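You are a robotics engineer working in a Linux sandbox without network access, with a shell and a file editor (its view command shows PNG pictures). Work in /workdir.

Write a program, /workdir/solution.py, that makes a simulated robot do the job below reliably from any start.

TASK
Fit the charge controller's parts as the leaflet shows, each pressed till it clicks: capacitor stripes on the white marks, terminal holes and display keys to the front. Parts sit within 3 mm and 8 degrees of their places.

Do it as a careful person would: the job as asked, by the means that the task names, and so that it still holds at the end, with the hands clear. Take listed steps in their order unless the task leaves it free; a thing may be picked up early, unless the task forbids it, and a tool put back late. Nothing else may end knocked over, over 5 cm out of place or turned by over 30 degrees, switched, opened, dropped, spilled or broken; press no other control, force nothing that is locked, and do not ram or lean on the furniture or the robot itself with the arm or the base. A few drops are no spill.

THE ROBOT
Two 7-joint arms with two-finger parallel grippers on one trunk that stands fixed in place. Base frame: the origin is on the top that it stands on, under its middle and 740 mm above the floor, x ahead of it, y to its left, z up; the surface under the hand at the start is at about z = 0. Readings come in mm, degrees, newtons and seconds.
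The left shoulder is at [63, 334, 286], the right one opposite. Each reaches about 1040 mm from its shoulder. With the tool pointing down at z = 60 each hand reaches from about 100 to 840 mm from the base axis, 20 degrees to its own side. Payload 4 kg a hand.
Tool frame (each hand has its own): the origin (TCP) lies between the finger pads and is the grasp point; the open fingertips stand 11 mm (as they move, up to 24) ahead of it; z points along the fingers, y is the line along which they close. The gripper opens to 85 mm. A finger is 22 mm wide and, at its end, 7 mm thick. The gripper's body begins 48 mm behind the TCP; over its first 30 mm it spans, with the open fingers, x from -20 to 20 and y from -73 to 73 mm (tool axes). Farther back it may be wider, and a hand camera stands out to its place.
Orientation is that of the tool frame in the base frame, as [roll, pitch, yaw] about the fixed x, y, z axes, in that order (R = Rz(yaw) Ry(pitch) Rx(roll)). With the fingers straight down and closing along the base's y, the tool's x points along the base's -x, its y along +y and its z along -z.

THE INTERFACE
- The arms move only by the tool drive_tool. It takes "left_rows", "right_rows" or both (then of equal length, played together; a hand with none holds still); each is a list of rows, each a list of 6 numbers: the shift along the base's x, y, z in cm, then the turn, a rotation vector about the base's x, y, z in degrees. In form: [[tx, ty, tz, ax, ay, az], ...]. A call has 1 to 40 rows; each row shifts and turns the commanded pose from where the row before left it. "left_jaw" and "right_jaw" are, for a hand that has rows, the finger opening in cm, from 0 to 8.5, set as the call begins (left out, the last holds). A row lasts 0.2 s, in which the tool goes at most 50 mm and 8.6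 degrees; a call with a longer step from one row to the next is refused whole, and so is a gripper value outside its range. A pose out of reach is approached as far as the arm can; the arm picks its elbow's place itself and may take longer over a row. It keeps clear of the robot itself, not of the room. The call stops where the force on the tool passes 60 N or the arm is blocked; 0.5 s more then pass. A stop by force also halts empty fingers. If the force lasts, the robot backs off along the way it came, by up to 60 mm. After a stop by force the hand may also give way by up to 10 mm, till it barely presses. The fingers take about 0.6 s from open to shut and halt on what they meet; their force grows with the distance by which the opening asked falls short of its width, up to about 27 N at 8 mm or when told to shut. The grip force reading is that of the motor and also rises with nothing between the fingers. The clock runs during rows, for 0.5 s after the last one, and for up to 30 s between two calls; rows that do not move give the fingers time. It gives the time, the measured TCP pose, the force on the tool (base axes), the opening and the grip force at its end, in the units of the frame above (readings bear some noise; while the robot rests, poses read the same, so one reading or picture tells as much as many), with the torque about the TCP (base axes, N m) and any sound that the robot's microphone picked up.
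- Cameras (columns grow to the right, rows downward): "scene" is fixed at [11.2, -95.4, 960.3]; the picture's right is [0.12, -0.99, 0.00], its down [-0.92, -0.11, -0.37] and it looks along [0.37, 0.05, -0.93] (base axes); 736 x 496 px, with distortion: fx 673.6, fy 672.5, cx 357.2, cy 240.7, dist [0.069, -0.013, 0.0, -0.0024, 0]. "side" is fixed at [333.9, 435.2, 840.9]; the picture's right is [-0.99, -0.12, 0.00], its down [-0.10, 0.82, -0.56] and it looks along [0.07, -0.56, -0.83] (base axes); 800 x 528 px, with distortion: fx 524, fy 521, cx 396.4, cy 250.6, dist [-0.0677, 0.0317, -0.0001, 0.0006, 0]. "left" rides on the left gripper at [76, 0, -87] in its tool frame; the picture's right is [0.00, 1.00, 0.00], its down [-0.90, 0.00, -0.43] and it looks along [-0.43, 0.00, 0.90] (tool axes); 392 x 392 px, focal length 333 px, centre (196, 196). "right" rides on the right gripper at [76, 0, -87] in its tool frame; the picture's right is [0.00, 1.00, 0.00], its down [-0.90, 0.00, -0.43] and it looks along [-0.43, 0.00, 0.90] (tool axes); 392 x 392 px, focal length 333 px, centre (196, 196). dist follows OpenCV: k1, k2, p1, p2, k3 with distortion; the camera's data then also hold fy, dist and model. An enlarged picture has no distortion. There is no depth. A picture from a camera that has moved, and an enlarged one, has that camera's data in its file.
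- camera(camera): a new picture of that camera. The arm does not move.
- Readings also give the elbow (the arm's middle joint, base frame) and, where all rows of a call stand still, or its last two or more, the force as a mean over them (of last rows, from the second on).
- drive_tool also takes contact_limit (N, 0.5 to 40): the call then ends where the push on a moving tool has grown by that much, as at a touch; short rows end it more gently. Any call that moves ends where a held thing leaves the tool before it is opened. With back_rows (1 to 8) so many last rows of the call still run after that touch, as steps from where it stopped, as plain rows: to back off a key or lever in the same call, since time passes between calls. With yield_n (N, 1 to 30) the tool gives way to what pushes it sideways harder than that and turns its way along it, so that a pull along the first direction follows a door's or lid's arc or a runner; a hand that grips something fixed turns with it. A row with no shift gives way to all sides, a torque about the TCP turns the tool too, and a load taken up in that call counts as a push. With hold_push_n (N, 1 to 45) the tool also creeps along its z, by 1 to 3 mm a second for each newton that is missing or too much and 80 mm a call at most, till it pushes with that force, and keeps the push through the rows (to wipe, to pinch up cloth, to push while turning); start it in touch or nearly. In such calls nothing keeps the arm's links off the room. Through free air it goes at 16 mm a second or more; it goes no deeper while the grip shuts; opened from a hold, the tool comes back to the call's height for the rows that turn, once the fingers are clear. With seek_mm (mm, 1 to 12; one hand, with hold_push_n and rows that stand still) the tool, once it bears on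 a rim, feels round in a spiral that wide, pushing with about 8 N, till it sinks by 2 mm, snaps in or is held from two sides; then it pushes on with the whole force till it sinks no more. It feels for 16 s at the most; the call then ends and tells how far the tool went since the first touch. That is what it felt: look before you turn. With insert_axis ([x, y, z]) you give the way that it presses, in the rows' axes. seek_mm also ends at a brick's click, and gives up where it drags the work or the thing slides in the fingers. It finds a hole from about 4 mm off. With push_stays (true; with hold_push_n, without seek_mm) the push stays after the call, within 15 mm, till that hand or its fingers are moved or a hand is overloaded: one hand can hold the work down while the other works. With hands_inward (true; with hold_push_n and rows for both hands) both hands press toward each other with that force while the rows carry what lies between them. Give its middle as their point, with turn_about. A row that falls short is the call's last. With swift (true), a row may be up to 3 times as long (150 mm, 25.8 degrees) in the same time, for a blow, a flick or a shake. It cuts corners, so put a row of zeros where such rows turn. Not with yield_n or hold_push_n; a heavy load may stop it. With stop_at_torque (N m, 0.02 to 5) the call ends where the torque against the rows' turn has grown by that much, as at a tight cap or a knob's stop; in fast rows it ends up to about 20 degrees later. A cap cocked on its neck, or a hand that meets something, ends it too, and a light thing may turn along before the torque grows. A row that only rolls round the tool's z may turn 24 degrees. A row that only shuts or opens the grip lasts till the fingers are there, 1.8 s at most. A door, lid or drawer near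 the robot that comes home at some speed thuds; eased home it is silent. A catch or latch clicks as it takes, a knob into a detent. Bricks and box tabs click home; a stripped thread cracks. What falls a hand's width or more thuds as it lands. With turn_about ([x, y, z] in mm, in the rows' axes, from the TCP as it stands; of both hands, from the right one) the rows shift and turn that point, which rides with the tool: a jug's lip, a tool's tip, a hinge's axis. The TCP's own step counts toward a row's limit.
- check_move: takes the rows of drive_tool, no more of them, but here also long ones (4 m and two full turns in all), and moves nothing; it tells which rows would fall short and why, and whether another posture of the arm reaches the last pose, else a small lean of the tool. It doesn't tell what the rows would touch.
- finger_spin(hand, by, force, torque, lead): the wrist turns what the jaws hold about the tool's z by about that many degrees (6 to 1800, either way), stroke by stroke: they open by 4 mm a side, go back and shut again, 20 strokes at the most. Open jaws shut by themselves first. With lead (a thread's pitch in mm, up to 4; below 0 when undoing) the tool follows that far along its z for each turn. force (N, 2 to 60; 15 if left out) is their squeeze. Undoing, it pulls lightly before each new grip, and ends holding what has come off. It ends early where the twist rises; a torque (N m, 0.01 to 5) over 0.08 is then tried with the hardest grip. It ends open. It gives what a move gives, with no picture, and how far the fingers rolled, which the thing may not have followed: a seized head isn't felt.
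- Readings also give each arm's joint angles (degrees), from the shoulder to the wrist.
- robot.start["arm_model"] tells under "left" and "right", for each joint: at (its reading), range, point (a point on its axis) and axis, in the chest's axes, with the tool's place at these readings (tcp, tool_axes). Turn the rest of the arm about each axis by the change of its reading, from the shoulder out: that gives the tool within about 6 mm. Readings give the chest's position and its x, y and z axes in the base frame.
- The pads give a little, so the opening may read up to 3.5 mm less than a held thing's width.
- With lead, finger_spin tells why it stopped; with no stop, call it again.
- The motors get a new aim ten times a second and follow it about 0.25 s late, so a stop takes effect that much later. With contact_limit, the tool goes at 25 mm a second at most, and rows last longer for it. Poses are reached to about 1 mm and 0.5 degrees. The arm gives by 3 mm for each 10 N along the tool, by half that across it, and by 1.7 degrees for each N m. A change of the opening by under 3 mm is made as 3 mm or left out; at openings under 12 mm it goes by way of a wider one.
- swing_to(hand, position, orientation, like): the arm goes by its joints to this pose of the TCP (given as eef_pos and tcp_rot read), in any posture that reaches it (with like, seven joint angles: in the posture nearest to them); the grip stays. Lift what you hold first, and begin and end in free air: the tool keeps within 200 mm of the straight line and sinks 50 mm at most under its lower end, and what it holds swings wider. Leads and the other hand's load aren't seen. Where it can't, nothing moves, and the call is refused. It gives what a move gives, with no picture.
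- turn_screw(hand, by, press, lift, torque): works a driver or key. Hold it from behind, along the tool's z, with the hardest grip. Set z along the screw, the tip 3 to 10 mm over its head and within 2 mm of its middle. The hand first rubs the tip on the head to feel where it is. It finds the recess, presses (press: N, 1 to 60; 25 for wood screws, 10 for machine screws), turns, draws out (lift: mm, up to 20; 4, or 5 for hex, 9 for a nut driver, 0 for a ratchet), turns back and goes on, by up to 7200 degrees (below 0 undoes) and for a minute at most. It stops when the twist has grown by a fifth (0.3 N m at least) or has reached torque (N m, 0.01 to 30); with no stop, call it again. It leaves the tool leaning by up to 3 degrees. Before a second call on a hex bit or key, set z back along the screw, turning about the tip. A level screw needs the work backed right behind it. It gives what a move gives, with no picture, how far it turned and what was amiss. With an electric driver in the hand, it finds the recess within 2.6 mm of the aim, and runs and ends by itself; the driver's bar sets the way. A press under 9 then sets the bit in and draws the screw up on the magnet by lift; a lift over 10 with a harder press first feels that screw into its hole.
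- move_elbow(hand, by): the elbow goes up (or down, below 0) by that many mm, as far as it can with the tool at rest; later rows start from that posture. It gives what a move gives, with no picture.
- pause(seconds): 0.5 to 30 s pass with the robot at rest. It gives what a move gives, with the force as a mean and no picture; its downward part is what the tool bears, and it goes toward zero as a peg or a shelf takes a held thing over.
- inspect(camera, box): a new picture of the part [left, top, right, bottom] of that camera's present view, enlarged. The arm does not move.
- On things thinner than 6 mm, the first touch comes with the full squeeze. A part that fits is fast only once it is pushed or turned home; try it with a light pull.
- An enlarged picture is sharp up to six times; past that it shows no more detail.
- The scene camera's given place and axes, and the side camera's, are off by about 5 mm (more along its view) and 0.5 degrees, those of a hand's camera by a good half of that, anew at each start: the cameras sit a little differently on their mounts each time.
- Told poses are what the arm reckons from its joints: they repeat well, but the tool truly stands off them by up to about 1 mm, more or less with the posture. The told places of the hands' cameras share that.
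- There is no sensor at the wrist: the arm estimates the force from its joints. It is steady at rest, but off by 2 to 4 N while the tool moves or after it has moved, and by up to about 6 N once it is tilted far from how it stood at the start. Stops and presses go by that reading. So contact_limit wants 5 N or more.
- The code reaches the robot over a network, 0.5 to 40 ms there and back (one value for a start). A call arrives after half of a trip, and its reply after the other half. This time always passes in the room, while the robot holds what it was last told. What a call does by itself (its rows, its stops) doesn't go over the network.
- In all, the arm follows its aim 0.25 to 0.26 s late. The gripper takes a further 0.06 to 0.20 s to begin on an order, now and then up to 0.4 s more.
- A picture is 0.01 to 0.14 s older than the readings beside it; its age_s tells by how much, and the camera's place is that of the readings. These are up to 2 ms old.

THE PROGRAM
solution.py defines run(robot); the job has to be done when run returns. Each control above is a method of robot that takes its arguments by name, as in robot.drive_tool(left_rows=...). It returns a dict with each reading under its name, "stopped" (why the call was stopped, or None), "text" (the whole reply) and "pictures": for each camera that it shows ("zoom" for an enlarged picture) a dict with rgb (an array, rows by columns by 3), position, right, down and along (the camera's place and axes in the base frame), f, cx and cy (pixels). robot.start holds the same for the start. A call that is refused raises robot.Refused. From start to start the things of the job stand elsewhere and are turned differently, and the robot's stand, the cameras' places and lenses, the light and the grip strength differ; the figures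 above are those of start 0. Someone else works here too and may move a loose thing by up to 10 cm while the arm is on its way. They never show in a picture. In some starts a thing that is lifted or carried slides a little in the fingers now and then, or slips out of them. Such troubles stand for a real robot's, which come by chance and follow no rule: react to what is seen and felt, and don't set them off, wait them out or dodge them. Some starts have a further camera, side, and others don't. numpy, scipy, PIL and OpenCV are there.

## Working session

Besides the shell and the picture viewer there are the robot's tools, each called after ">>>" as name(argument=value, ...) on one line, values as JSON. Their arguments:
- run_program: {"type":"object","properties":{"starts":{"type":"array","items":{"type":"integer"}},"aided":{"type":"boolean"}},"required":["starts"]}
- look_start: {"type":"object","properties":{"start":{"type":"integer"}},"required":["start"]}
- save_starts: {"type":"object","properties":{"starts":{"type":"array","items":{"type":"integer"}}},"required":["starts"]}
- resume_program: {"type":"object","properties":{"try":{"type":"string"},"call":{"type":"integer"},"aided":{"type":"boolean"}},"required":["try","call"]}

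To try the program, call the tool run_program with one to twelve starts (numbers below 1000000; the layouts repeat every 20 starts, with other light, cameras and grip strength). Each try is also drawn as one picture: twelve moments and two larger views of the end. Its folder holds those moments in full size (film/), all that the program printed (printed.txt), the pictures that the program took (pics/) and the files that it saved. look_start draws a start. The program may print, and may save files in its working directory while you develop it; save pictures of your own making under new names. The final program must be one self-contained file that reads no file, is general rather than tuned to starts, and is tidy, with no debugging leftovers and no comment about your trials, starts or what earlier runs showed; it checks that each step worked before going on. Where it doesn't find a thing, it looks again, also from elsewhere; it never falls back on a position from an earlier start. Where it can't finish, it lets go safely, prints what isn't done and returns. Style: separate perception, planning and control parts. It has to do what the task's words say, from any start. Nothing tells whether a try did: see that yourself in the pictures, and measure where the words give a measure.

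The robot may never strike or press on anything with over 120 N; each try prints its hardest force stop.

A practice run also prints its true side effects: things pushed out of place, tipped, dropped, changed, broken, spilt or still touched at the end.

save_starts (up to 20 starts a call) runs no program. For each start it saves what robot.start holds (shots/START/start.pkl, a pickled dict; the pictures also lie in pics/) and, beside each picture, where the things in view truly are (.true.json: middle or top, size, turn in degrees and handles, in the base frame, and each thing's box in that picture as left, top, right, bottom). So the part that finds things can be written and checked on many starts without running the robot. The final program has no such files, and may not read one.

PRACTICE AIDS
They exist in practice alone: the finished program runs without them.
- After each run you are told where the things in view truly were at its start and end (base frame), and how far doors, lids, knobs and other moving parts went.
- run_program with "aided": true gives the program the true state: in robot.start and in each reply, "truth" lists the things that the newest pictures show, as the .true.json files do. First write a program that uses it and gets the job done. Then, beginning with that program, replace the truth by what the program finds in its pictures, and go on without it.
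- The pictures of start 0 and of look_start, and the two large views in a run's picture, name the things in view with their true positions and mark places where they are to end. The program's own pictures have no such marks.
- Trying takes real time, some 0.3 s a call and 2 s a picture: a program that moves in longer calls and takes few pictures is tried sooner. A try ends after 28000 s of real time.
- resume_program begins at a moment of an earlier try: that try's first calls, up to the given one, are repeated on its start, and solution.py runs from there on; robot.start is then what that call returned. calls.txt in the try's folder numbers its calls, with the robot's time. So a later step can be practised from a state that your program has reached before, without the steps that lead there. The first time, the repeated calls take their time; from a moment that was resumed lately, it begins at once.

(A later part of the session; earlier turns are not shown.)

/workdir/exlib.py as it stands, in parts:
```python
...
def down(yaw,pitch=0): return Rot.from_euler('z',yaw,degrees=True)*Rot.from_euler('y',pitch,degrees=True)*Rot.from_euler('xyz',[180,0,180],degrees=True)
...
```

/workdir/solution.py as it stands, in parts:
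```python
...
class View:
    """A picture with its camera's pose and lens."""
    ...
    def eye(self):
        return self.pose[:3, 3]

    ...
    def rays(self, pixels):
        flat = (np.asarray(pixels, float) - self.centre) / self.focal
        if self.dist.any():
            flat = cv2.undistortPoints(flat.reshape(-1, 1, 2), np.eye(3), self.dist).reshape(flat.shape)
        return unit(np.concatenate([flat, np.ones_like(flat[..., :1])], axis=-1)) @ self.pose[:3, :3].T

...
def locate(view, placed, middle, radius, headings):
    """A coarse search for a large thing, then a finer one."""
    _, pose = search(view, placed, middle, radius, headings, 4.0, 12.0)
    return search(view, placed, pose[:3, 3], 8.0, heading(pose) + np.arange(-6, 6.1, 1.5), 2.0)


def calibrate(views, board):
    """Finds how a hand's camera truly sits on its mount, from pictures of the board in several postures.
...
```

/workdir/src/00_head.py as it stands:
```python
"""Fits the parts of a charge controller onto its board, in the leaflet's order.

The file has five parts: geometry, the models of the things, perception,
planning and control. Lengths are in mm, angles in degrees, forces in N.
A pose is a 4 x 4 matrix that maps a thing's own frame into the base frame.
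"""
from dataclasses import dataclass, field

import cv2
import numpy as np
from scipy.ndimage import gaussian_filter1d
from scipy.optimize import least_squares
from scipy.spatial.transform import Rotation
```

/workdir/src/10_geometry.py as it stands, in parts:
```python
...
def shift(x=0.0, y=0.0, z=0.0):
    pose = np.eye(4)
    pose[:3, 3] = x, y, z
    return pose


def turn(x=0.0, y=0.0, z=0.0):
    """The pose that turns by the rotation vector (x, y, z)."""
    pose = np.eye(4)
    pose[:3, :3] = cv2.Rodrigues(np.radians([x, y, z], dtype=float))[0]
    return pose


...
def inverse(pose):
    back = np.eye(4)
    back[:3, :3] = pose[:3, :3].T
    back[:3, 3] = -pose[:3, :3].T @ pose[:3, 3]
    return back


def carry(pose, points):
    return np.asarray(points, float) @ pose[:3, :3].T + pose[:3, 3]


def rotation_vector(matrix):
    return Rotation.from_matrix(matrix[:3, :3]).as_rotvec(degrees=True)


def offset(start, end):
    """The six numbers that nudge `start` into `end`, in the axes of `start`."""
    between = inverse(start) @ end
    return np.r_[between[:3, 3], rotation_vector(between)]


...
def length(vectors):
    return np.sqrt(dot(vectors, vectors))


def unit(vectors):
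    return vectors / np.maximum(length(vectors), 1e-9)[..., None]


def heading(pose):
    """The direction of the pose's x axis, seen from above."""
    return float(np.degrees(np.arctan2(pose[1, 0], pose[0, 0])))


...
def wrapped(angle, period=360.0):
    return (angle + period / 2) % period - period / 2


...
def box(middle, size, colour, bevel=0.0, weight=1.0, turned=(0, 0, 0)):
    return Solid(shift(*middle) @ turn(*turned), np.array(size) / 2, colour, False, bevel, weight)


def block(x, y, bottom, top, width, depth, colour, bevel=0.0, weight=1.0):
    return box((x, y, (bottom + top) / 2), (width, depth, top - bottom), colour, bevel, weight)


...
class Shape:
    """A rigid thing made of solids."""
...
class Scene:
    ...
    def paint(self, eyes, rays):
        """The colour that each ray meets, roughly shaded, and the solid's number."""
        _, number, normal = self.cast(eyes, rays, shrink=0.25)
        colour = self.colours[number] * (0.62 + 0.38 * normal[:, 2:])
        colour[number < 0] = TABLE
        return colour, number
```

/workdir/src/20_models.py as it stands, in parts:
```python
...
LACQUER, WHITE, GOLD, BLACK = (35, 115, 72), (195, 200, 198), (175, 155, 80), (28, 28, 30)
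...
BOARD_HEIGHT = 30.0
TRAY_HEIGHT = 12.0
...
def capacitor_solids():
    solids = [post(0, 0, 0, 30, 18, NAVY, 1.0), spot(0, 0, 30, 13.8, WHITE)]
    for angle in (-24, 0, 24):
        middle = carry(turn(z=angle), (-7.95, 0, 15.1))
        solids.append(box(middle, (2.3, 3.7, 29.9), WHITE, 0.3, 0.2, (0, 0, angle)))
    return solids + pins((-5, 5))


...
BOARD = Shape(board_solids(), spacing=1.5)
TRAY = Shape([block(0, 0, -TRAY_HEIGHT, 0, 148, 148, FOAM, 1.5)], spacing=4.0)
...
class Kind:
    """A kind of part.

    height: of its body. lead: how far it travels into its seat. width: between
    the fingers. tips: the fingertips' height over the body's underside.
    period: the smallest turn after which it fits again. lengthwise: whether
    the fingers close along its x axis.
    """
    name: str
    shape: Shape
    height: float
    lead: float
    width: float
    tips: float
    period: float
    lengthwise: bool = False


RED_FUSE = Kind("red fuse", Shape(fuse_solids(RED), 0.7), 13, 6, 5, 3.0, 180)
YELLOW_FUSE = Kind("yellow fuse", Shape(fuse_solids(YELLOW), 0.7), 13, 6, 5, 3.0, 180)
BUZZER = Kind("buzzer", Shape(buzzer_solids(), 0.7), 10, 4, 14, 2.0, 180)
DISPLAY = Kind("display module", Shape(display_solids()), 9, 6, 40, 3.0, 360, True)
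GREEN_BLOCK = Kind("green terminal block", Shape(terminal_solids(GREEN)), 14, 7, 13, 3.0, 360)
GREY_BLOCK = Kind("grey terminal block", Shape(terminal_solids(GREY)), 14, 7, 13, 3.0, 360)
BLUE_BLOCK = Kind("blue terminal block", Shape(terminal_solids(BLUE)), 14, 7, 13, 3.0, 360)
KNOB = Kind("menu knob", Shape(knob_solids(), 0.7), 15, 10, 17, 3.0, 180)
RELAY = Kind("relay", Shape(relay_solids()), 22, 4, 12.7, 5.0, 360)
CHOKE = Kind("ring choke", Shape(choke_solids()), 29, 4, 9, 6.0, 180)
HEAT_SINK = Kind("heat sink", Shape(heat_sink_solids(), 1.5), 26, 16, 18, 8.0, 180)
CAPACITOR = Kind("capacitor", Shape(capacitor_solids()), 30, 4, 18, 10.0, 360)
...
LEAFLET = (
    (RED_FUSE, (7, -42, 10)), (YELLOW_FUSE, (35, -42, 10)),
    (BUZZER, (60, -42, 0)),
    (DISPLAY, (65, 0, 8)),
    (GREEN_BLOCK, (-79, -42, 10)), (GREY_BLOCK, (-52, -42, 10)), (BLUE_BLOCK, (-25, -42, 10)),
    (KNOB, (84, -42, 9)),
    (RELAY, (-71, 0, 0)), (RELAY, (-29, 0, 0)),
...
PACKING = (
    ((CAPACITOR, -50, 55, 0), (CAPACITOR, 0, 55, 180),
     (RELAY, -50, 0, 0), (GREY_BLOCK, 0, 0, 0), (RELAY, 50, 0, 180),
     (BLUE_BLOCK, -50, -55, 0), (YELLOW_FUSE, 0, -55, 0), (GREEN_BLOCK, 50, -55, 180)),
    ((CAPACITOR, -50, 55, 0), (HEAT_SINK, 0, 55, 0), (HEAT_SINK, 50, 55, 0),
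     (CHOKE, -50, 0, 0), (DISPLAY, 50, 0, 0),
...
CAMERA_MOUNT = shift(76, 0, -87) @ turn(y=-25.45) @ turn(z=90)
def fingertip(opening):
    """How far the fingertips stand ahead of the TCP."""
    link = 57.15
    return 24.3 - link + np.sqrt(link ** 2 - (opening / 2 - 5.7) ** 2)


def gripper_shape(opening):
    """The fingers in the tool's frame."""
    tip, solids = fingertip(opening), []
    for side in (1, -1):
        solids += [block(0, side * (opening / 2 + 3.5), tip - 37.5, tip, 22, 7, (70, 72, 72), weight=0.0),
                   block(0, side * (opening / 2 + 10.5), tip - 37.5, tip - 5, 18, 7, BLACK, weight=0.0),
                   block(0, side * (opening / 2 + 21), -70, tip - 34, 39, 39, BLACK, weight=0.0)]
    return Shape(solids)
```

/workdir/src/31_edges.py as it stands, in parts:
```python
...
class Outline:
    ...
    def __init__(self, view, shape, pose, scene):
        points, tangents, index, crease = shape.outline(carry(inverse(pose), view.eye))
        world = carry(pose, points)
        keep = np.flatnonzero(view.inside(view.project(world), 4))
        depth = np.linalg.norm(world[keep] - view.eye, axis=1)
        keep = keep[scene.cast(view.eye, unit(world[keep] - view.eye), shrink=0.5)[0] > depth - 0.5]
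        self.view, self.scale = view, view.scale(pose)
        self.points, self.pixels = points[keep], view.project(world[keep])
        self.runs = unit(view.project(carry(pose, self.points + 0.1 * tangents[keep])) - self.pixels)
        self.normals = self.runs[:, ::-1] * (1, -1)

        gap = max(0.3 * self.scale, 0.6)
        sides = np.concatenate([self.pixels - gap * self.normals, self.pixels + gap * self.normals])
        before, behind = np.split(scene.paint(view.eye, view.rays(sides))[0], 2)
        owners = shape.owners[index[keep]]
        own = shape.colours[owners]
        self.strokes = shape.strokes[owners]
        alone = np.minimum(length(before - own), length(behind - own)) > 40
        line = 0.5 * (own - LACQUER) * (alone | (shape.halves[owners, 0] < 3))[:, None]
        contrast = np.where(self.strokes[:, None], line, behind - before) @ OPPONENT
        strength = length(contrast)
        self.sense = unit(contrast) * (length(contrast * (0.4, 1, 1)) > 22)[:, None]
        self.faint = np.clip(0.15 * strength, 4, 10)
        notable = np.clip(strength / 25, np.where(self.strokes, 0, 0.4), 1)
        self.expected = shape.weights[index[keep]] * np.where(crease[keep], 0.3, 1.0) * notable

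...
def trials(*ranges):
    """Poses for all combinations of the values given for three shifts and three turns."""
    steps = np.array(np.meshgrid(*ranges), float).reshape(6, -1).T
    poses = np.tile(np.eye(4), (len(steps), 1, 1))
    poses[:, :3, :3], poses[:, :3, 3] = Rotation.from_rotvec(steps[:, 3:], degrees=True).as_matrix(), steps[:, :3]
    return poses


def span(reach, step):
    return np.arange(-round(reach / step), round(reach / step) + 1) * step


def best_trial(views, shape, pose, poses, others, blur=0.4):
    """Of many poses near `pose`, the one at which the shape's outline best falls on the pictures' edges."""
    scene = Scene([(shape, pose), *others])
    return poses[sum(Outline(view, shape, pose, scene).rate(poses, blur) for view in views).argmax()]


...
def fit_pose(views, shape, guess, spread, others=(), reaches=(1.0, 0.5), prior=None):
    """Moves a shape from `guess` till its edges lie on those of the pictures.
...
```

View /workdir/pics/a.png

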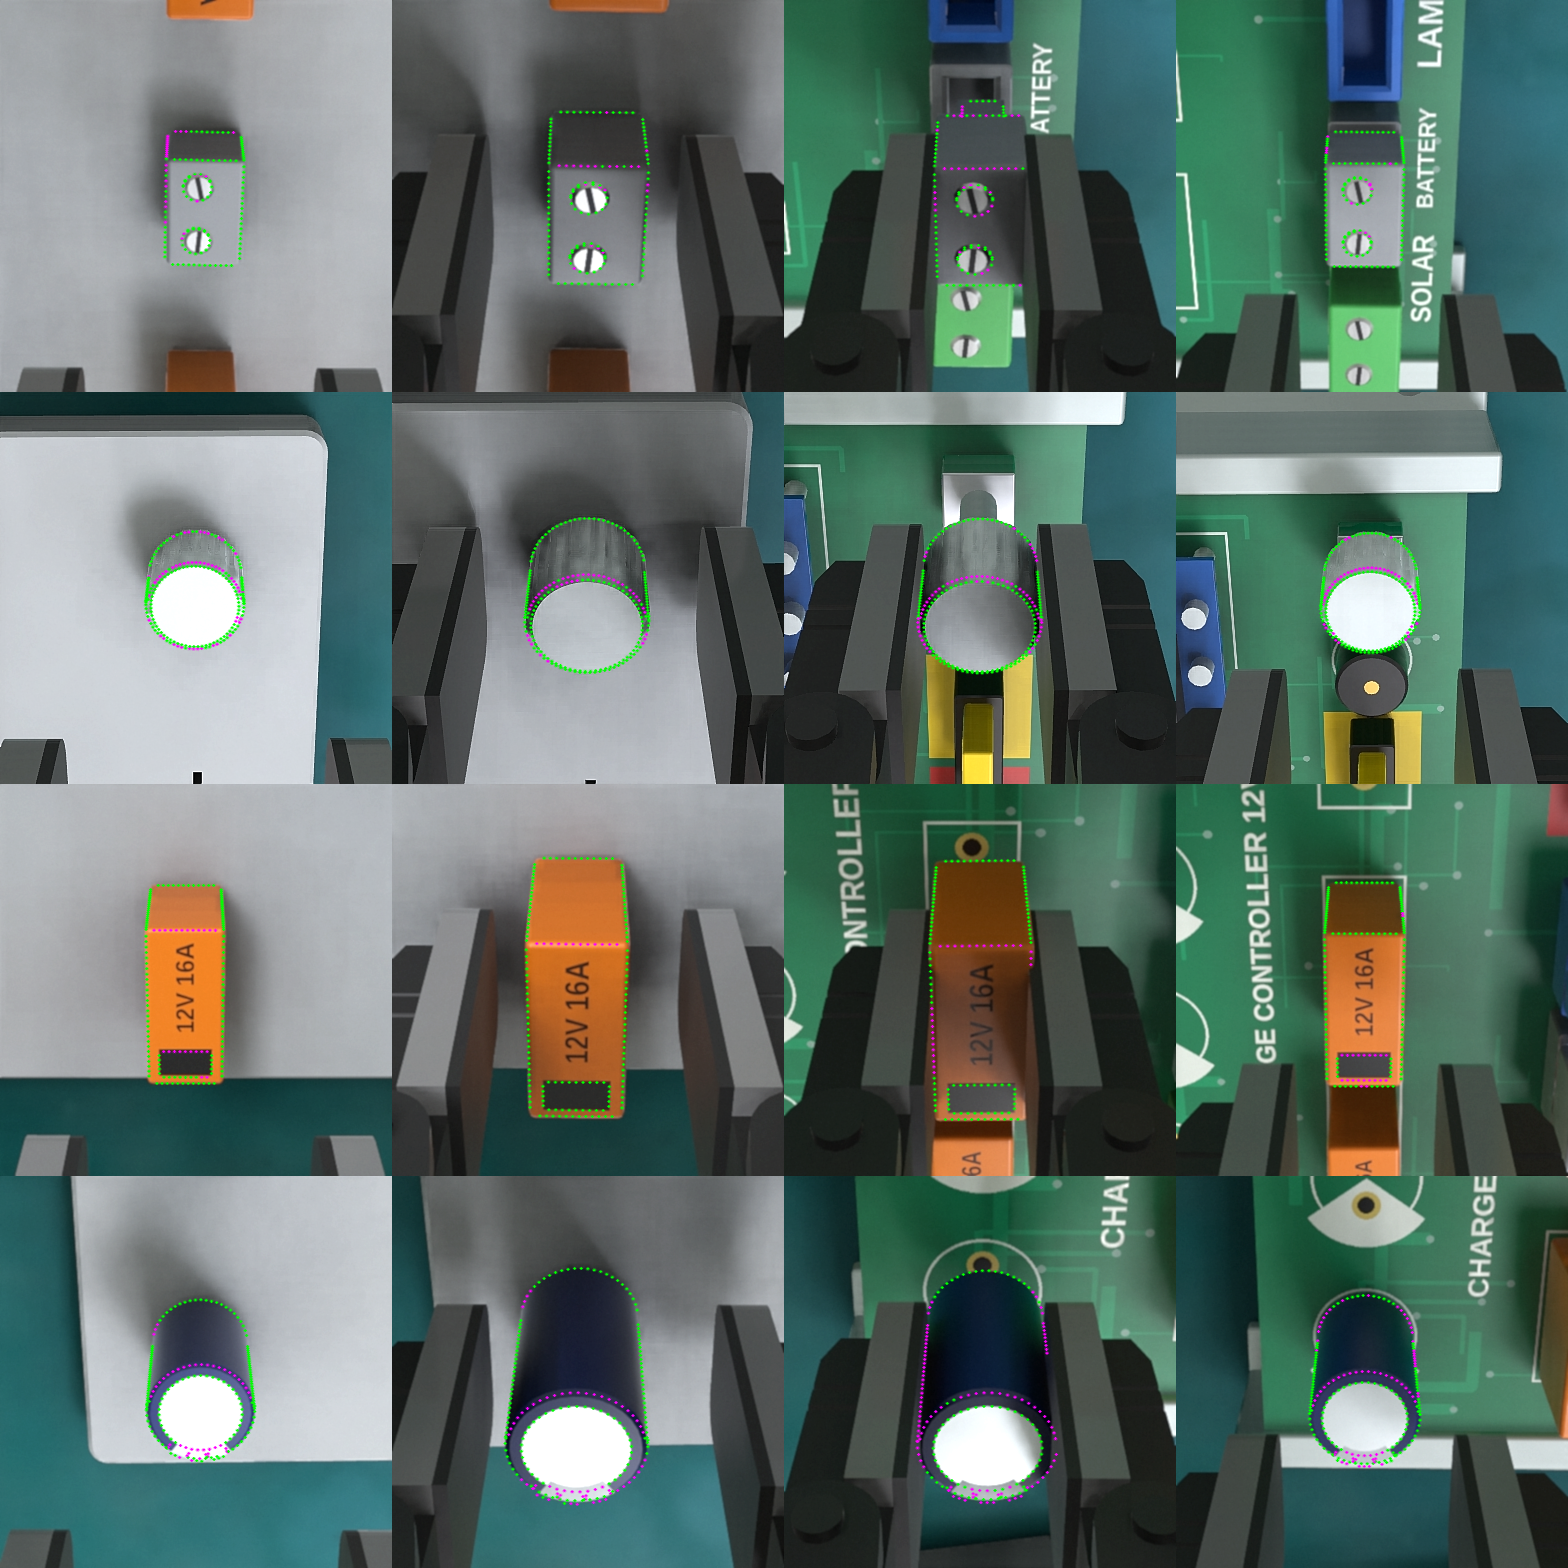

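```bash
cd /workdir && python - <<'E'
import re
def sub(f,a,b):
    s=open(f).read(); assert a in s,(f,a); open(f,'w').write(s.replace(a,b))
sub('src/31_edges.py','''        before, behind = np.split(scene.paint(view.eye, view.rays(sides))[0], 2)
''','''        colours, things = scene.paint(view.eye, view.rays(sides))
        before, behind = np.split(colours, 2)
        border = np.not_equal(*np.split(things, 2))
''')
sub('src/31_edges.py','''        notable = np.clip(strength / 25, np.where(self.strokes, 0, 0.4), 1)
''','''        notable = np.clip(strength / 25, border * (before + behind).min(axis=1) / 500, 1)
''')
sub('src/10_geometry.py','''roughly shaded, and the solid's number."""''','''roughly shaded, and the shape's number (or -1)."""''')
sub('src/10_geometry.py','''        return colour, number
''','''        return colour, np.where(number < 0, -1, self.things[number])
''')
sub('src/20_models.py','''        middle = carry(turn(z=angle), (-7.95, 0, 15.1))
        solids.append(box(middle, (2.3, 3.7, 29.9), WHITE, 0.3, 0.2, (0, 0, angle)))''','''        middle = carry(turn(z=angle), (-7.75, 0, 15.1))
        solids.append(box(middle, (2.6, 3.7, 29.9), WHITE, 0.2, 1.0, (0, 0, angle)))''')
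sub('src/20_models.py','''        solids += [block(0, side * (opening / 2 + 3.5), tip - 37.5, tip, 22, 7, (70, 72, 72), weight=0.0),
                   block(0, side * (opening / 2 + 10.5), tip - 37.5, tip - 5, 18, 7, BLACK, weight=0.0),''','''        solids += [block(0, side * (opening / 2 + 0.6), tip - 37.5, tip - 3, 22, 1.6, BLACK, weight=0.0),
                   block(0, side * (opening / 2 + 4.2), tip - 37.5, tip - 3, 22, 5.6, (100, 102, 102), weight=0.0),
                   block(0, side * (opening / 2 + 10.5), tip - 37.5, tip - 6, 18, 7, BLACK, weight=0.0),''')
sub('src/20_models.py','(KNOB, (84, -42, 9))','(KNOB, (84, -42, 10.4))')
sub('src/20_models.py','15, 10, 17, 3.0, 180)','15, 9, 17, 3.0, 180)')
sub('src/20_models.py','26, 16, 18, 8.0, 180)','26, 16, 18, 11.0, 180)')
sub('src/20_models.py','''    lengthwise: bool = False
''','''    lengthwise: bool = False

    @property
    def round(self):
        return self.shape.solids[0].round

    def middle(self, pose):
        return carry(pose, (0, 0, self.height / 2))
''')
E
cat > src/34_bench.py <<'E'

@dataclass(eq=False)
class Tray:
    side: str
    pose: np.ndarray = None


@dataclass(eq=False)
class Part:
    """A part, with the slot that it came in. It is packed, astray, held or fitted."""
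    kind: Kind
    tray: Tray
    slot: np.ndarray
    state: str = "packed"
    pose: np.ndarray = None


class Bench:
    """What is known of the board, the trays and the parts."""

    def __init__(self):
        self.board = None
        self.trays = [Tray("left"), Tray("right")]
        self.parts = [Part(kind, tray, shift(x, y) @ turn(z=angle))
                      for tray, slots in zip(self.trays, PACKING) for kind, x, y, angle in slots]

    def packed(self, tray):
        return [part for part in self.parts if part.tray is tray and part.state == "packed"]

    def contents(self, tray):
        """A tray and the parts still in it, in the tray's frame."""
        return [(TRAY, np.eye(4))] + [(part.kind.shape, part.slot) for part in self.packed(tray)]

    def place_tray(self, tray, pose):
        tray.pose = pose
        for part in self.packed(tray):
            part.pose = pose @ part.slot

    def things(self, *but):
        """Each shape on the bench with its pose, leaving out some."""
        placed = [] if BOARD in but else [(BOARD, self.board)]
        placed += [(TRAY, tray.pose) for tray in self.trays if tray not in but and tray.pose is not None]
        return placed + [(part.kind.shape, part.pose) for part in self.parts
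                         if part not in but and part.pose is not None]


def find_tray(view, contents, middle, radius, headings):
    """A tray's pose in a hand's picture, from its rim and the parts in it."""
    _, guess = locate(view, contents, middle, radius, headings)
    whole = Shape([replace(solid, pose=pose @ solid.pose) for shape, pose in contents for solid in shape.solids], 2.0)
    guess = best_trial([view], whole, guess, guess @ trials(span(4, 1), span(4, 1), 0, 0, 0, span(2, 1)), [], 0.7)
    return fit_pose([view], whole, guess, (3, 3, 1, 0.05, 0.05, 2), reaches=(2.0, 1.0, 0.7))


def find_upright(views, kind, guess, others, reach):
    """A part that stands upright within `reach` of `guess`."""
    swivel = 0.5 if kind.round else 3.0
    near = guess @ trials(span(reach, 0.8), span(reach, 0.8), 0, 0, 0, span(swivel, 3))
    start = best_trial(views[-1:], kind.shape, guess, near, others)
    return fit_pose(views, kind.shape, start, (3, 3, 0.3 * len(views) ** 2, 0.01, 0.01, swivel), others)


def find_held(view, kind, held, others):
    """A part between the fingers. It is taken to be where it was (`held`, in the tool's frame) unless it slid."""
    expected = view.tool @ held
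    loose = np.abs(held[:3, :3].T) @ np.array([[1, 0.3, 1], [0.3, 1, 0.3]]).T
    spread = (loose * (0.5, 0.7)).T.ravel()
    still = fit_pose([view], kind.shape, expected, spread, others)
    pivot = shift(*kind.middle(held))
    slides = view.tool @ pivot @ trials(span(7, 0.7), 0, span(7, 0.7), 0, span(20, 2.5), 0) @ inverse(pivot) @ held
    start = best_trial([view], kind.shape, expected, slides, others)
    slid = fit_pose([view], kind.shape, start, (loose ** 2 * (3, 5)).T.ravel(), others)
    return slid if slid.support > still.support + 0.08 else still

E
cat > src/40_plan.py <<'E'

# ==========================================================================
# Planning
# ==========================================================================

def tool_pose(position, angle, pitch=0.0):
    """Fingers down, the tool's x (the camera's side) towards `angle`; at a pitch of 25 the camera looks straight down."""
    return shift(*position) @ turn(z=angle) @ turn(x=180) @ turn(y=pitch)


def looking_at(point, distance, angle, pitch=0.0):
    """The tool's pose at which its camera has `point` in the middle of the picture."""
    camera = tool_pose((0, 0, 0), angle, pitch) @ CAMERA_MOUNT
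    return tool_pose(np.asarray(point) - carry(camera, (0, 0, distance)), angle, pitch)


def wrist_angle(pose):
    """The tool's turn about the vertical, counted without a jump over the wrist's whole range."""
    x, y, _, _ = Rotation.from_matrix(pose[:3, :3]).as_quat()
    return 315 + wrapped(2 * np.degrees(np.arctan2(y, x)) - 315)


def path(start, end, step):
    """Poses along the straight way from one to the other, the wrist turning within its range."""
    swing = wrist_angle(end) - wrist_angle(start)
    tilt = rotation_vector(inverse(turn(z=swing) @ start) @ end)
    way = end[:3, 3] - start[:3, 3]
    count = int(np.ceil(max(length(way) / step, np.hypot(swing, length(tilt)) / 8.0, 1)))
    poses = []
    for part in np.arange(1, count + 1) / count:
        pose = turn(z=swing * part) @ start @ turn(*tilt * part)
        pose[:3, 3] = start[:3, 3] + way * part
        poses.append(pose)
    return poses


def raised(pose, height):
    """The pose, lifted to that height if it is lower."""
    return shift(z=max(height - pose[2, 3], 0.0)) @ pose


REST = {"left": tool_pose((300, 320, 220), 270), "right": tool_pose((300, -350, 220), 270)}
CALIBRATION_LOOKS = ((260, 270, 25), (210, 270, -5), (240, 360, 10), (210, 450, 0), (260, 450, 25))
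TRAVEL_HEIGHT = 115.0


def upright_grasp(kind, pose):
    """The tool's pose for taking a standing part from above, the wrist near the middle of its range."""
    grasp = pose @ shift(z=kind.tips + fingertip(kind.width)) @ turn(z=90 * kind.lengthwise) @ turn(x=180)
    return min((grasp, grasp @ turn(z=180)), key=lambda tool: abs(wrist_angle(tool) - 325))


def seated_tool(kind, seat, held):
    """The tool's pose that has a held part in its seat, turned either way if both fit."""
    tools = [seat @ turn(z=angle) @ inverse(held) for angle in np.arange(0, 360, kind.period)]
    return min(tools, key=lambda tool: abs(wrist_angle(tool) - 325))


def squeezed(kind, held):
    """A part's pose in the tool's frame once the pads have centred it and laid it flat."""
    middle = kind.middle(held)
    nearest = held[1, :3].copy()
    if kind.round:
        nearest[2] = 0.0
    else:
        nearest[np.abs(nearest) < np.abs(nearest).max()] = 0.0
    swing = np.degrees(np.cross(held[:3, :3] @ unit(nearest), (0, 1, 0)))
    centred = shift(*middle * (1, 0, 1)) @ turn(*swing) @ shift(*-middle) @ held
    return centred

E
cat > src/50_arm.py <<'E'

# ==========================================================================
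# Control
# ==========================================================================

class Arm:
    """One arm with its gripper and its camera.

    The tool's told position is steadily a little off the one that its
    camera's place implies. All poses here are those of the camera.
    """

    def __init__(self, robot, side):
        self.robot, self.side, self.reply = robot, side, robot.start
        self.lens = robot.start["pictures"][side]
        self.correction, self.clicked = np.eye(4), False
        self.aim = View(self.lens).tool
        self.bias = self.aim[:3, 3] - self.reading("eef_pos")

    def reading(self, name):
        return np.array(self.reply[f"{self.side}_{name}"], float)

    @property
    def pose(self):
        pose = shift(*self.reading("eef_pos") + self.bias)
        pose[:3, :3] = Rotation.from_euler("xyz", self.reading("tcp_rot"), degrees=True).as_matrix()
        return pose

    @property
    def opening(self):
        return float(self.reading("opening"))

    def fingers(self):
        return gripper_shape(self.opening), self.pose

    def drive(self, rows, jaw=None, **options):
        options[f"{self.side}_rows"] = [[float(value) for value in row] for row in rows]
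        if jaw is not None:
            options[f"{self.side}_jaw"] = float(np.clip(jaw, 0, 85)) / 10
        self.reply = self.robot.drive_tool(**options)
        self.clicked |= any(sound in str(self.reply.get("heard")) for sound in ("snap", "click"))
        return self.reply["stopped"]

    def move(self, *targets, jaw=None, step=40.0, rest=2, **options):
        """Goes through the targets. Tells whether it got to the last one."""
        poses = [self.aim]
        for target in targets:
            poses += path(poses[-1], target, step)
        rows = [np.r_[(b[:3, 3] - a[:3, 3]) / 10, rotation_vector(b @ inverse(a))] for a, b in zip(poses, poses[1:])]
        rows += [np.zeros(6)] * rest
        stopped = any(self.drive(rows[first:first + 40], jaw, **options) for first in range(0, len(rows), 40))
        miss = offset(self.pose, targets[-1])
        there = not stopped and length(miss[:3]) < 2.0 and length(miss[3:]) < 1.0
        self.aim = targets[-1] if there else self.pose
        return there

    def travel(self, target, jaw=None):
        """Goes up, across and down to the target."""
        return self.move(raised(self.aim, TRAVEL_HEIGHT), raised(target, TRAVEL_HEIGHT), target, jaw=jaw)

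    def push(self, force, **options):
        """Presses straight down with that force."""
        self.drive([np.zeros(6)] * 4, hold_push_n=force, insert_axis=[0, 0, -1], **options)
        self.aim = self.pose

    def set_jaw(self, opening):
        self.drive([np.zeros(6)] * 3, opening)

    def look(self, point=None, radius=None):
        """A picture of the hand's camera; with a point, enlarged to the ball of that radius round it."""
        if point is None:
            reply = self.robot.camera(camera=self.side)
        else:
            size, focal = self.lens["rgb"].shape[0], self.lens["f"]
            local = carry(inverse(self.pose @ CAMERA_MOUNT @ self.correction), point)
            half = int(np.clip(radius * focal / local[2], size / 12 + 1, size / 2))
            middle = np.clip(local[:2] / local[2] * focal + (self.lens["cx"], self.lens["cy"]), half, size - half)
            left, top = (int(value) - half for value in middle)
            reply = self.robot.inspect(camera=self.side, box=[left, top, left + 2 * half, top + 2 * half])
        picture, = reply["pictures"].values()
        view = View(picture, self.correction)
        self.bias += 0.25 * (view.tool[:3, 3] - self.pose[:3, 3])
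        return view

E
cat > src/60_job.py <<'E'

class Setback(Exception):
    """A step didn't work."""


class Dropped(Setback):
    pass


class Job:

    def __init__(self, robot):
        self.robot, self.bench = robot, Bench()
        self.arms = {side: Arm(robot, side) for side in REST}
        self.working = None

    def use(self, side):
        """The arm of that side, once the other is out of its way."""
        if self.working != side:
            other, = (arm for arm in self.arms.values() if arm.side != side)
            other.travel(REST[other.side])
            self.working = side
        return self.arms[side]

    def survey(self):
        bench = self.bench
        view = View(self.robot.start["pictures"]["scene"])
        _, bench.board = locate(view, [(BOARD, np.eye(4))], (330, -50, BOARD_HEIGHT), 200, np.arange(-135, -44, 7.5))
        for tray, y in zip(bench.trays, (190, -290)):
            _, rough = locate(view, bench.contents(tray), (330, y, TRAY_HEIGHT), 200, np.arange(-180, 1, 7.5))
            arm = self.use(tray.side)
            views = []
            for look in CALIBRATION_LOOKS:
                arm.move(looking_at(bench.board[:3, 3], *look), rest=3)
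                views.append(arm.look(bench.board[:3, 3], 125))
            arm.correction, bench.board, support = calibrate(views, bench.board)
            note("cal", arm.side, offset(np.eye(4), arm.correction), bench.board[:3, 3], heading(bench.board), support)
            bench.place_tray(tray, rough)
            self.sight_tray(arm, tray)

    def sight_tray(self, arm, tray):
        middle = tray.pose[:3, 3]
        arm.travel(looking_at(middle, 340, 270, 20))
        fit = find_tray(arm.look(), self.bench.contents(tray), middle, 120, heading(tray.pose) + span(45, 7.5))
        note("tray", offset(tray.pose, fit.pose), fit.support)
        self.bench.place_tray(tray, fit.pose)

    def pick(self, arm, part):
        kind = part.kind
        others = self.bench.things(part)
        arm.travel(shift(z=70) @ upright_grasp(kind, part.pose), jaw=kind.width + 14)
        views = [arm.look(kind.middle(part.pose), 35)]
        fit = find_upright(views, kind, part.pose, others + [arm.fingers()], 8)
        note("above", offset(part.pose, fit.pose), fit.support)
        if fit.support < 0.5:
            raise Setback("not in its place")
        grasp = upright_grasp(kind, fit.pose)
        if not (arm.move(shift(z=40) @ grasp, rest=0) and arm.move(grasp, step=5, contact_limit=8)):
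            raise Setback("the fingers met something")
        views.append(arm.look(kind.middle(fit.pose), 28))
        near = find_upright(views[1:], kind, fit.pose, others + [arm.fingers()], 1.6)
        fit2 = find_upright(views, kind, fit.pose, others + [arm.fingers()], 0)
        note("at", offset(fit.pose, fit2.pose), fit2.support, near.support)
        if near.support < 0.5:
            raise Setback("not between the fingers")
        part.pose = fit2.pose
        arm.set_jaw(0)
        if abs(arm.opening - kind.width) > 3:
            arm.set_jaw(kind.width + 14)
            raise Setback("not gripped")
        part.state = "held"
        held = squeezed(kind, inverse(views[-1].tool) @ part.pose)
        arm.move(shift(z=12) @ arm.aim, step=4, rest=0)
        self.check_grip(arm, part)
        return held

    def check_grip(self, arm, part):
        if arm.opening < part.kind.width - 3.5:
            part.state = "astray"
            raise Dropped("dropped")

    def insert(self, arm, part, held, place):
        kind, bench = part.kind, self.bench
        seat = bench.board @ shift(*place)
        arm.travel(shift(z=kind.lead + 9) @ seated_tool(kind, seat, held))
        for attempt in range(4):
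            self.check_grip(arm, part)
            part.pose = arm.pose @ held
            fit = fit_pose([arm.look()], BOARD, bench.board, (1, 1, 1, 0.03, 0.03, 0.1),
                           bench.things(BOARD) + [arm.fingers()], reaches=(1.5, 0.7, 0.5))
            note("board", offset(bench.board, fit.pose), fit.support)
            bench.board = fit.pose
            seat = bench.board @ shift(*place)
            view = arm.look(kind.middle(part.pose), 30)
            fit = find_held(view, kind, held, bench.things(part) + [arm.fingers()])
            note("hand", offset(view.tool @ held, fit.pose), fit.support)
            held = inverse(view.tool) @ fit.pose
            tool = seated_tool(kind, seat, held)
            height = lambda: (arm.pose @ held)[2, 3] - seat[2, 3]
            arm.clicked = False
            arm.move(shift(z=kind.lead + 2.5) @ tool, step=5)
            self.check_grip(arm, part)
            arm.move(shift(z=-3) @ tool, step=2, rest=0, contact_limit=6)
            self.check_grip(arm, part)
            note("touch", offset(tool, arm.pose), height())
            if height() > 2.8:
                arm.push(10)
                note("rim", height())
            if height() > 2.8 and attempt:
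                arm.push(12, seek_mm=3)
                note("seek", height())
            if height() <= 2.8:
                break
            arm.move(shift(z=kind.lead + 9) @ tool, step=5)
        for force in (14, 18, 22, 26, 30):
            if arm.clicked or height() < -2:
                break
            arm.push(force)
            note("push", force, height(), arm.clicked)
        arm.set_jaw(kind.width + 6)
        arm.move(shift(z=60) @ arm.aim, step=20)
        part.state, part.pose = "fitted", seat
        fit = fit_pose([arm.look(kind.middle(seat), 35)], kind.shape, seat, (0.3, 0.3, 3, 0.3, 0.3, 1),
                       bench.things(part) + [arm.fingers()], reaches=(2, 1, 0.5))
        note("seated", offset(seat, fit.pose), fit.support, arm.clicked)

    def fit_all(self):
        for kind, place in LEAFLET:
            part = next(part for part in self.bench.parts if part.kind is kind and part.state == "packed")
            arm = self.use(part.tray.side)
            note("=====", kind.name, arm.side)
            for attempt in range(3):
                try:
                    self.insert(arm, part, self.pick(arm, part), place)
                    break
                except Dropped as trouble:
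                    note("TROUBLE", trouble, arm.pose[:3, 3])
                    study_drop(self, arm, part)
                    break
                except Setback as trouble:
                    note("TROUBLE", trouble)
                    self.robot.camera(camera="scene")
                    self.sight_tray(arm, part.tray)
            else:
                part.state = "astray"


def run(robot):
    job = Job(robot)
    job.survey()
    job.fit_all()
    for arm in job.arms.values():
        arm.travel(REST[arm.side])
E
sed -i 's/from dataclasses import dataclass, field/from dataclasses import dataclass, replace/' src/00_head.py
cat > dbg.py <<'E'


import pickle, sys
np.set_printoptions(precision=2,suppress=True,linewidth=200)
LOG=open('log.txt','w'); CALLS=[0]; NOTES=[]
def note(*a):
    s=' '.join(f'{x:.2f}' if isinstance(x,float) else str(x) for x in a); LOG.write(s+'\n'); LOG.flush(); NOTES.append(s)
    if s.startswith('TROUBLE'): print(CALLS[0],[n for n in NOTES if n.startswith('=====')][-1:],s)
class Spy:
    def __init__(s,robot): s.r=robot; s.start=robot.start; s.Refused=robot.Refused
    def __getattr__(s,name):
        f=getattr(s.r,name)
        def g(**o):
            r=f(**o); CALLS[0]+=1
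            if name=='drive_tool':
                h='left' if 'left_rows' in o else 'right'
                ex={k:v for k,v in r.items() if not k.startswith(('left','right','chest','stopped')) and k not in('text','pictures','truth','clock','arm_model')}
                opt={k:v for k,v in o.items() if 'rows' not in k and k!='insert_axis'}
                LOG.write(f"   #{CALLS[0]} {r['clock']} {h[0]} {r[h+'_eef_pos']} {r[h+'_tcp_rot']} F{r[h+'_force']} op {r[h+'_opening']}/{r[h+'_gripper_force']} {opt or ''} {(r['stopped'] or '')[:110]} {ex or ''}\n")
            elif r.get('pictures'):
                p=dict(list(r['pictures'].values())[0]); p['rgb']=cv2.imencode('.png',np.asarray(p['rgb'],np.uint8))[1].tobytes()
                arm=JOB[0].arms.get(o.get('camera')) if JOB else None
                m=dict(picture=p,camera=o.get('camera'),correction=arm.correction if arm else np.eye(4),opening=arm.opening if arm else 0,state=state() if JOB else None)
                pickle.dump(m,open(f'v{CALLS[0]:03d}.pkl','wb'))
                LOG.write(f"   #{CALLS[0]} {name} {o.get('camera')}"+(f" aim-cam {offset(View(list(r['pictures'].values())[0]).tool,arm.aim)} bias {arm.bias}" if arm else '')+'\n')
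            LOG.flush()
            return r
        return g
JOB=[]
def state():
    j=JOB[0]; b=j.bench
    return dict(board=b.board,trays=[t.pose for t in b.trays],parts=[(p.state,p.pose) for p in b.parts],working=j.working,arms={s:(a.correction,a.bias.copy(),a.aim) for s,a in j.arms.items()})
_init=Job.__init__
def init(self,robot): _init(self,robot); JOB[:]=[self]
Job.__init__=init
def study_drop(job,arm,part):
    at=arm.pose[:3,3]*(1,1,0)+(0,0,15); part.pose=None
    arm.set_jaw(85)
    for look in((300,270,25),(300,450,15)):
        arm.travel(looking_at(at,*look)); arm.look()
    arm.travel(REST[arm.side]); job.robot.camera(camera='scene')
_run=run
def run(robot):
    _run(Spy(robot))
    print('clicked',sum(n.startswith('seated') and n.endswith('True') for n in NOTES),'rim',sum(n.startswith('rim') for n in NOTES),'calls',CALLS[0])
E
cat src/*.py dbg.py > solution.py && python -c "exec(open('dev.py').read())" && python t7.py | tail -4
```

```text
heat sink    0.98 0.98 [1.47 0.68 0.17 0.05] hand 0.82 [ 0.14  0.06 -0.16 -0.04  0.31 -0.03] seat 0.95 [0.17 0.15 0.71] 0.2
capacitor    0.91 0.85 [-0.42  3.36  0.45 -1.83] hand 0.47 [-0.19 -0.05 -0.09  0.39 -0.15 -0.01] seat 0.65 [-0.18  0.06 -0.14] 0.13
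capacitor    0.77 0.81 [-0.61 -1.34 -0.07  4.05] hand 0.57 [ 0.13 -0.04 -0.07 -0.22 -0.53  0.  ] seat 0.57 [-0.06 -0.13 -0.14] 0.13
capacitor    0.91 0.83 [ 1.37  1.07 -0.27  0.63] hand 0.50 [-0.27  0.03 -0.18 -0.29 -0.58 -0.01] seat 0.65 [-0.04  0.   -0.33] 0.13
```

>>> run_program(starts=[1])

```text
start 1: the program ran to its end; ended at 450 s after 332 calls; force stops 0; side effects: none; picture: runs/009_start1/film.png
truly, at the start (base frame, mm): red fuse middle [247.0, -295.0, 15.0], turned -116.0 degrees; yellow fuse middle [180.0, 197.0, 15.0], turned -88.0 degrees; buzzer middle [269.0, -250.0, 15.0], turned -116.0 degrees; display module middle [274.0, -364.0, 14.0], turned -116.0 degrees; green terminal block middle [182.0, 147.0, 15.0], turned 92.0 degrees; grey terminal block middle [235.0, 198.0, 15.0], turned -88.0 degrees; blue terminal block middle [179.0, 247.0, 15.0], turned -88.0 degrees; menu knob middle [224.0, -339.0, 20.0], turned -116.0 degrees; relay middle [234.0, 248.0, 21.0], turned -88.0 degrees; relay middle [237.0, 148.0, 21.0], turned 92.0 degrees; ring choke middle [318.0, -274.0, 24.0], turned -116.0 degrees; heat sink middle [345.0, -344.0, 25.0], turned -116.0 degrees; heat sink middle [323.0, -388.0, 25.0], turned -116.0 degrees; capacitor middle [289.0, 250.0, 25.0], turned -88.0 degrees; capacitor middle [290.0, 200.0, 25.0], turned 92.0 degrees; capacitor middle [367.0, -299.0, 25.0], turned -116.0 degrees
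truly, at the end (base frame, mm): red fuse middle [247.0, -295.0, 15.0], turned -116.0 degrees; yellow fuse middle [180.0, 197.0, 15.0], turned -88.0 degrees; buzzer middle [295.0, -119.0, 33.0], turned -90.0 degrees; display module middle [274.0, -364.0, 14.0], turned -116.0 degrees; green terminal block middle [182.0, 147.0, 15.0], turned 92.0 degrees; grey terminal block middle [235.0, 198.0, 15.0], turned -88.0 degrees; blue terminal block middle [179.0, 247.0, 15.0], turned -88.0 degrees; menu knob middle [224.0, -339.0, 20.0], turned -116.0 degrees; relay middle [234.0, 248.0, 21.0], turned -88.0 degrees; relay middle [337.0, -30.0, 39.0], turned -90.0 degrees; ring choke middle [337.0, -71.0, 42.0], turned -90.0 degrees; heat sink middle [377.0, -85.0, 43.0], turned -90.0 degrees; heat sink middle [377.0, -127.0, 43.0], turned -90.0 degrees; capacitor middle [377.0, 18.0, 43.0], turned -90.0 degrees; capacitor middle [377.0, -13.0, 43.0], turned -91.0 degrees; capacitor middle [377.0, -43.0, 43.0], turned -90.0 degrees
29 ['===== red fuse right'] TROUBLE the fingers met something
35 ['===== red fuse right'] TROUBLE the fingers met something
41 ['===== red fuse right'] TROUBLE the fingers met something
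48 ['===== yellow fuse left'] TROUBLE the fingers met something
54 ['===== yellow fuse left'] TROUBLE the fingers met something
60 ['===== yellow fuse left'] TROUBLE the fingers met something
68 ['===== buzzer right'] TROUBLE the fingers met something
92 ['===== display module right'] TROUBLE the fingers met something
99 ['===== display module right'] TROUBLE the fingers met something
106 ['===== display module right'] TROUBLE the fingers met something
114 ['===== green terminal block left'] TROUBLE the fingers met something
121 ['===== green terminal block left'] TROUBLE the fingers met something
128 ['===== green terminal block left'] TROUBLE the fingers met something
135 ['===== grey terminal block left'] TROUBLE the fingers met something
142 ['===== grey terminal block left'] TROUBLE the fingers met something
149 ['===== grey terminal block left'] TROUBLE the fingers met something
155 ['===== blue terminal block left'] TROUBLE the fingers met something
161 ['===== blue terminal block left'] TROUBLE the fingers met something
167 ['===== blue terminal block left'] TROUBLE the fingers met something
174 ['===== menu knob right'] TROUBLE the fingers met something
180 ['===== menu knob right'] TROUBLE the fingers met something
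186 ['===== menu knob right'] TROUBLE the fingers met something
193 ['===== relay left'] TROUBLE the fingers met something
199 ['===== relay left'] TROUBLE the fingers met something
205 ['===== relay left'] TROUBLE the fingers met something
clicked 8 rim 0 calls 332
```

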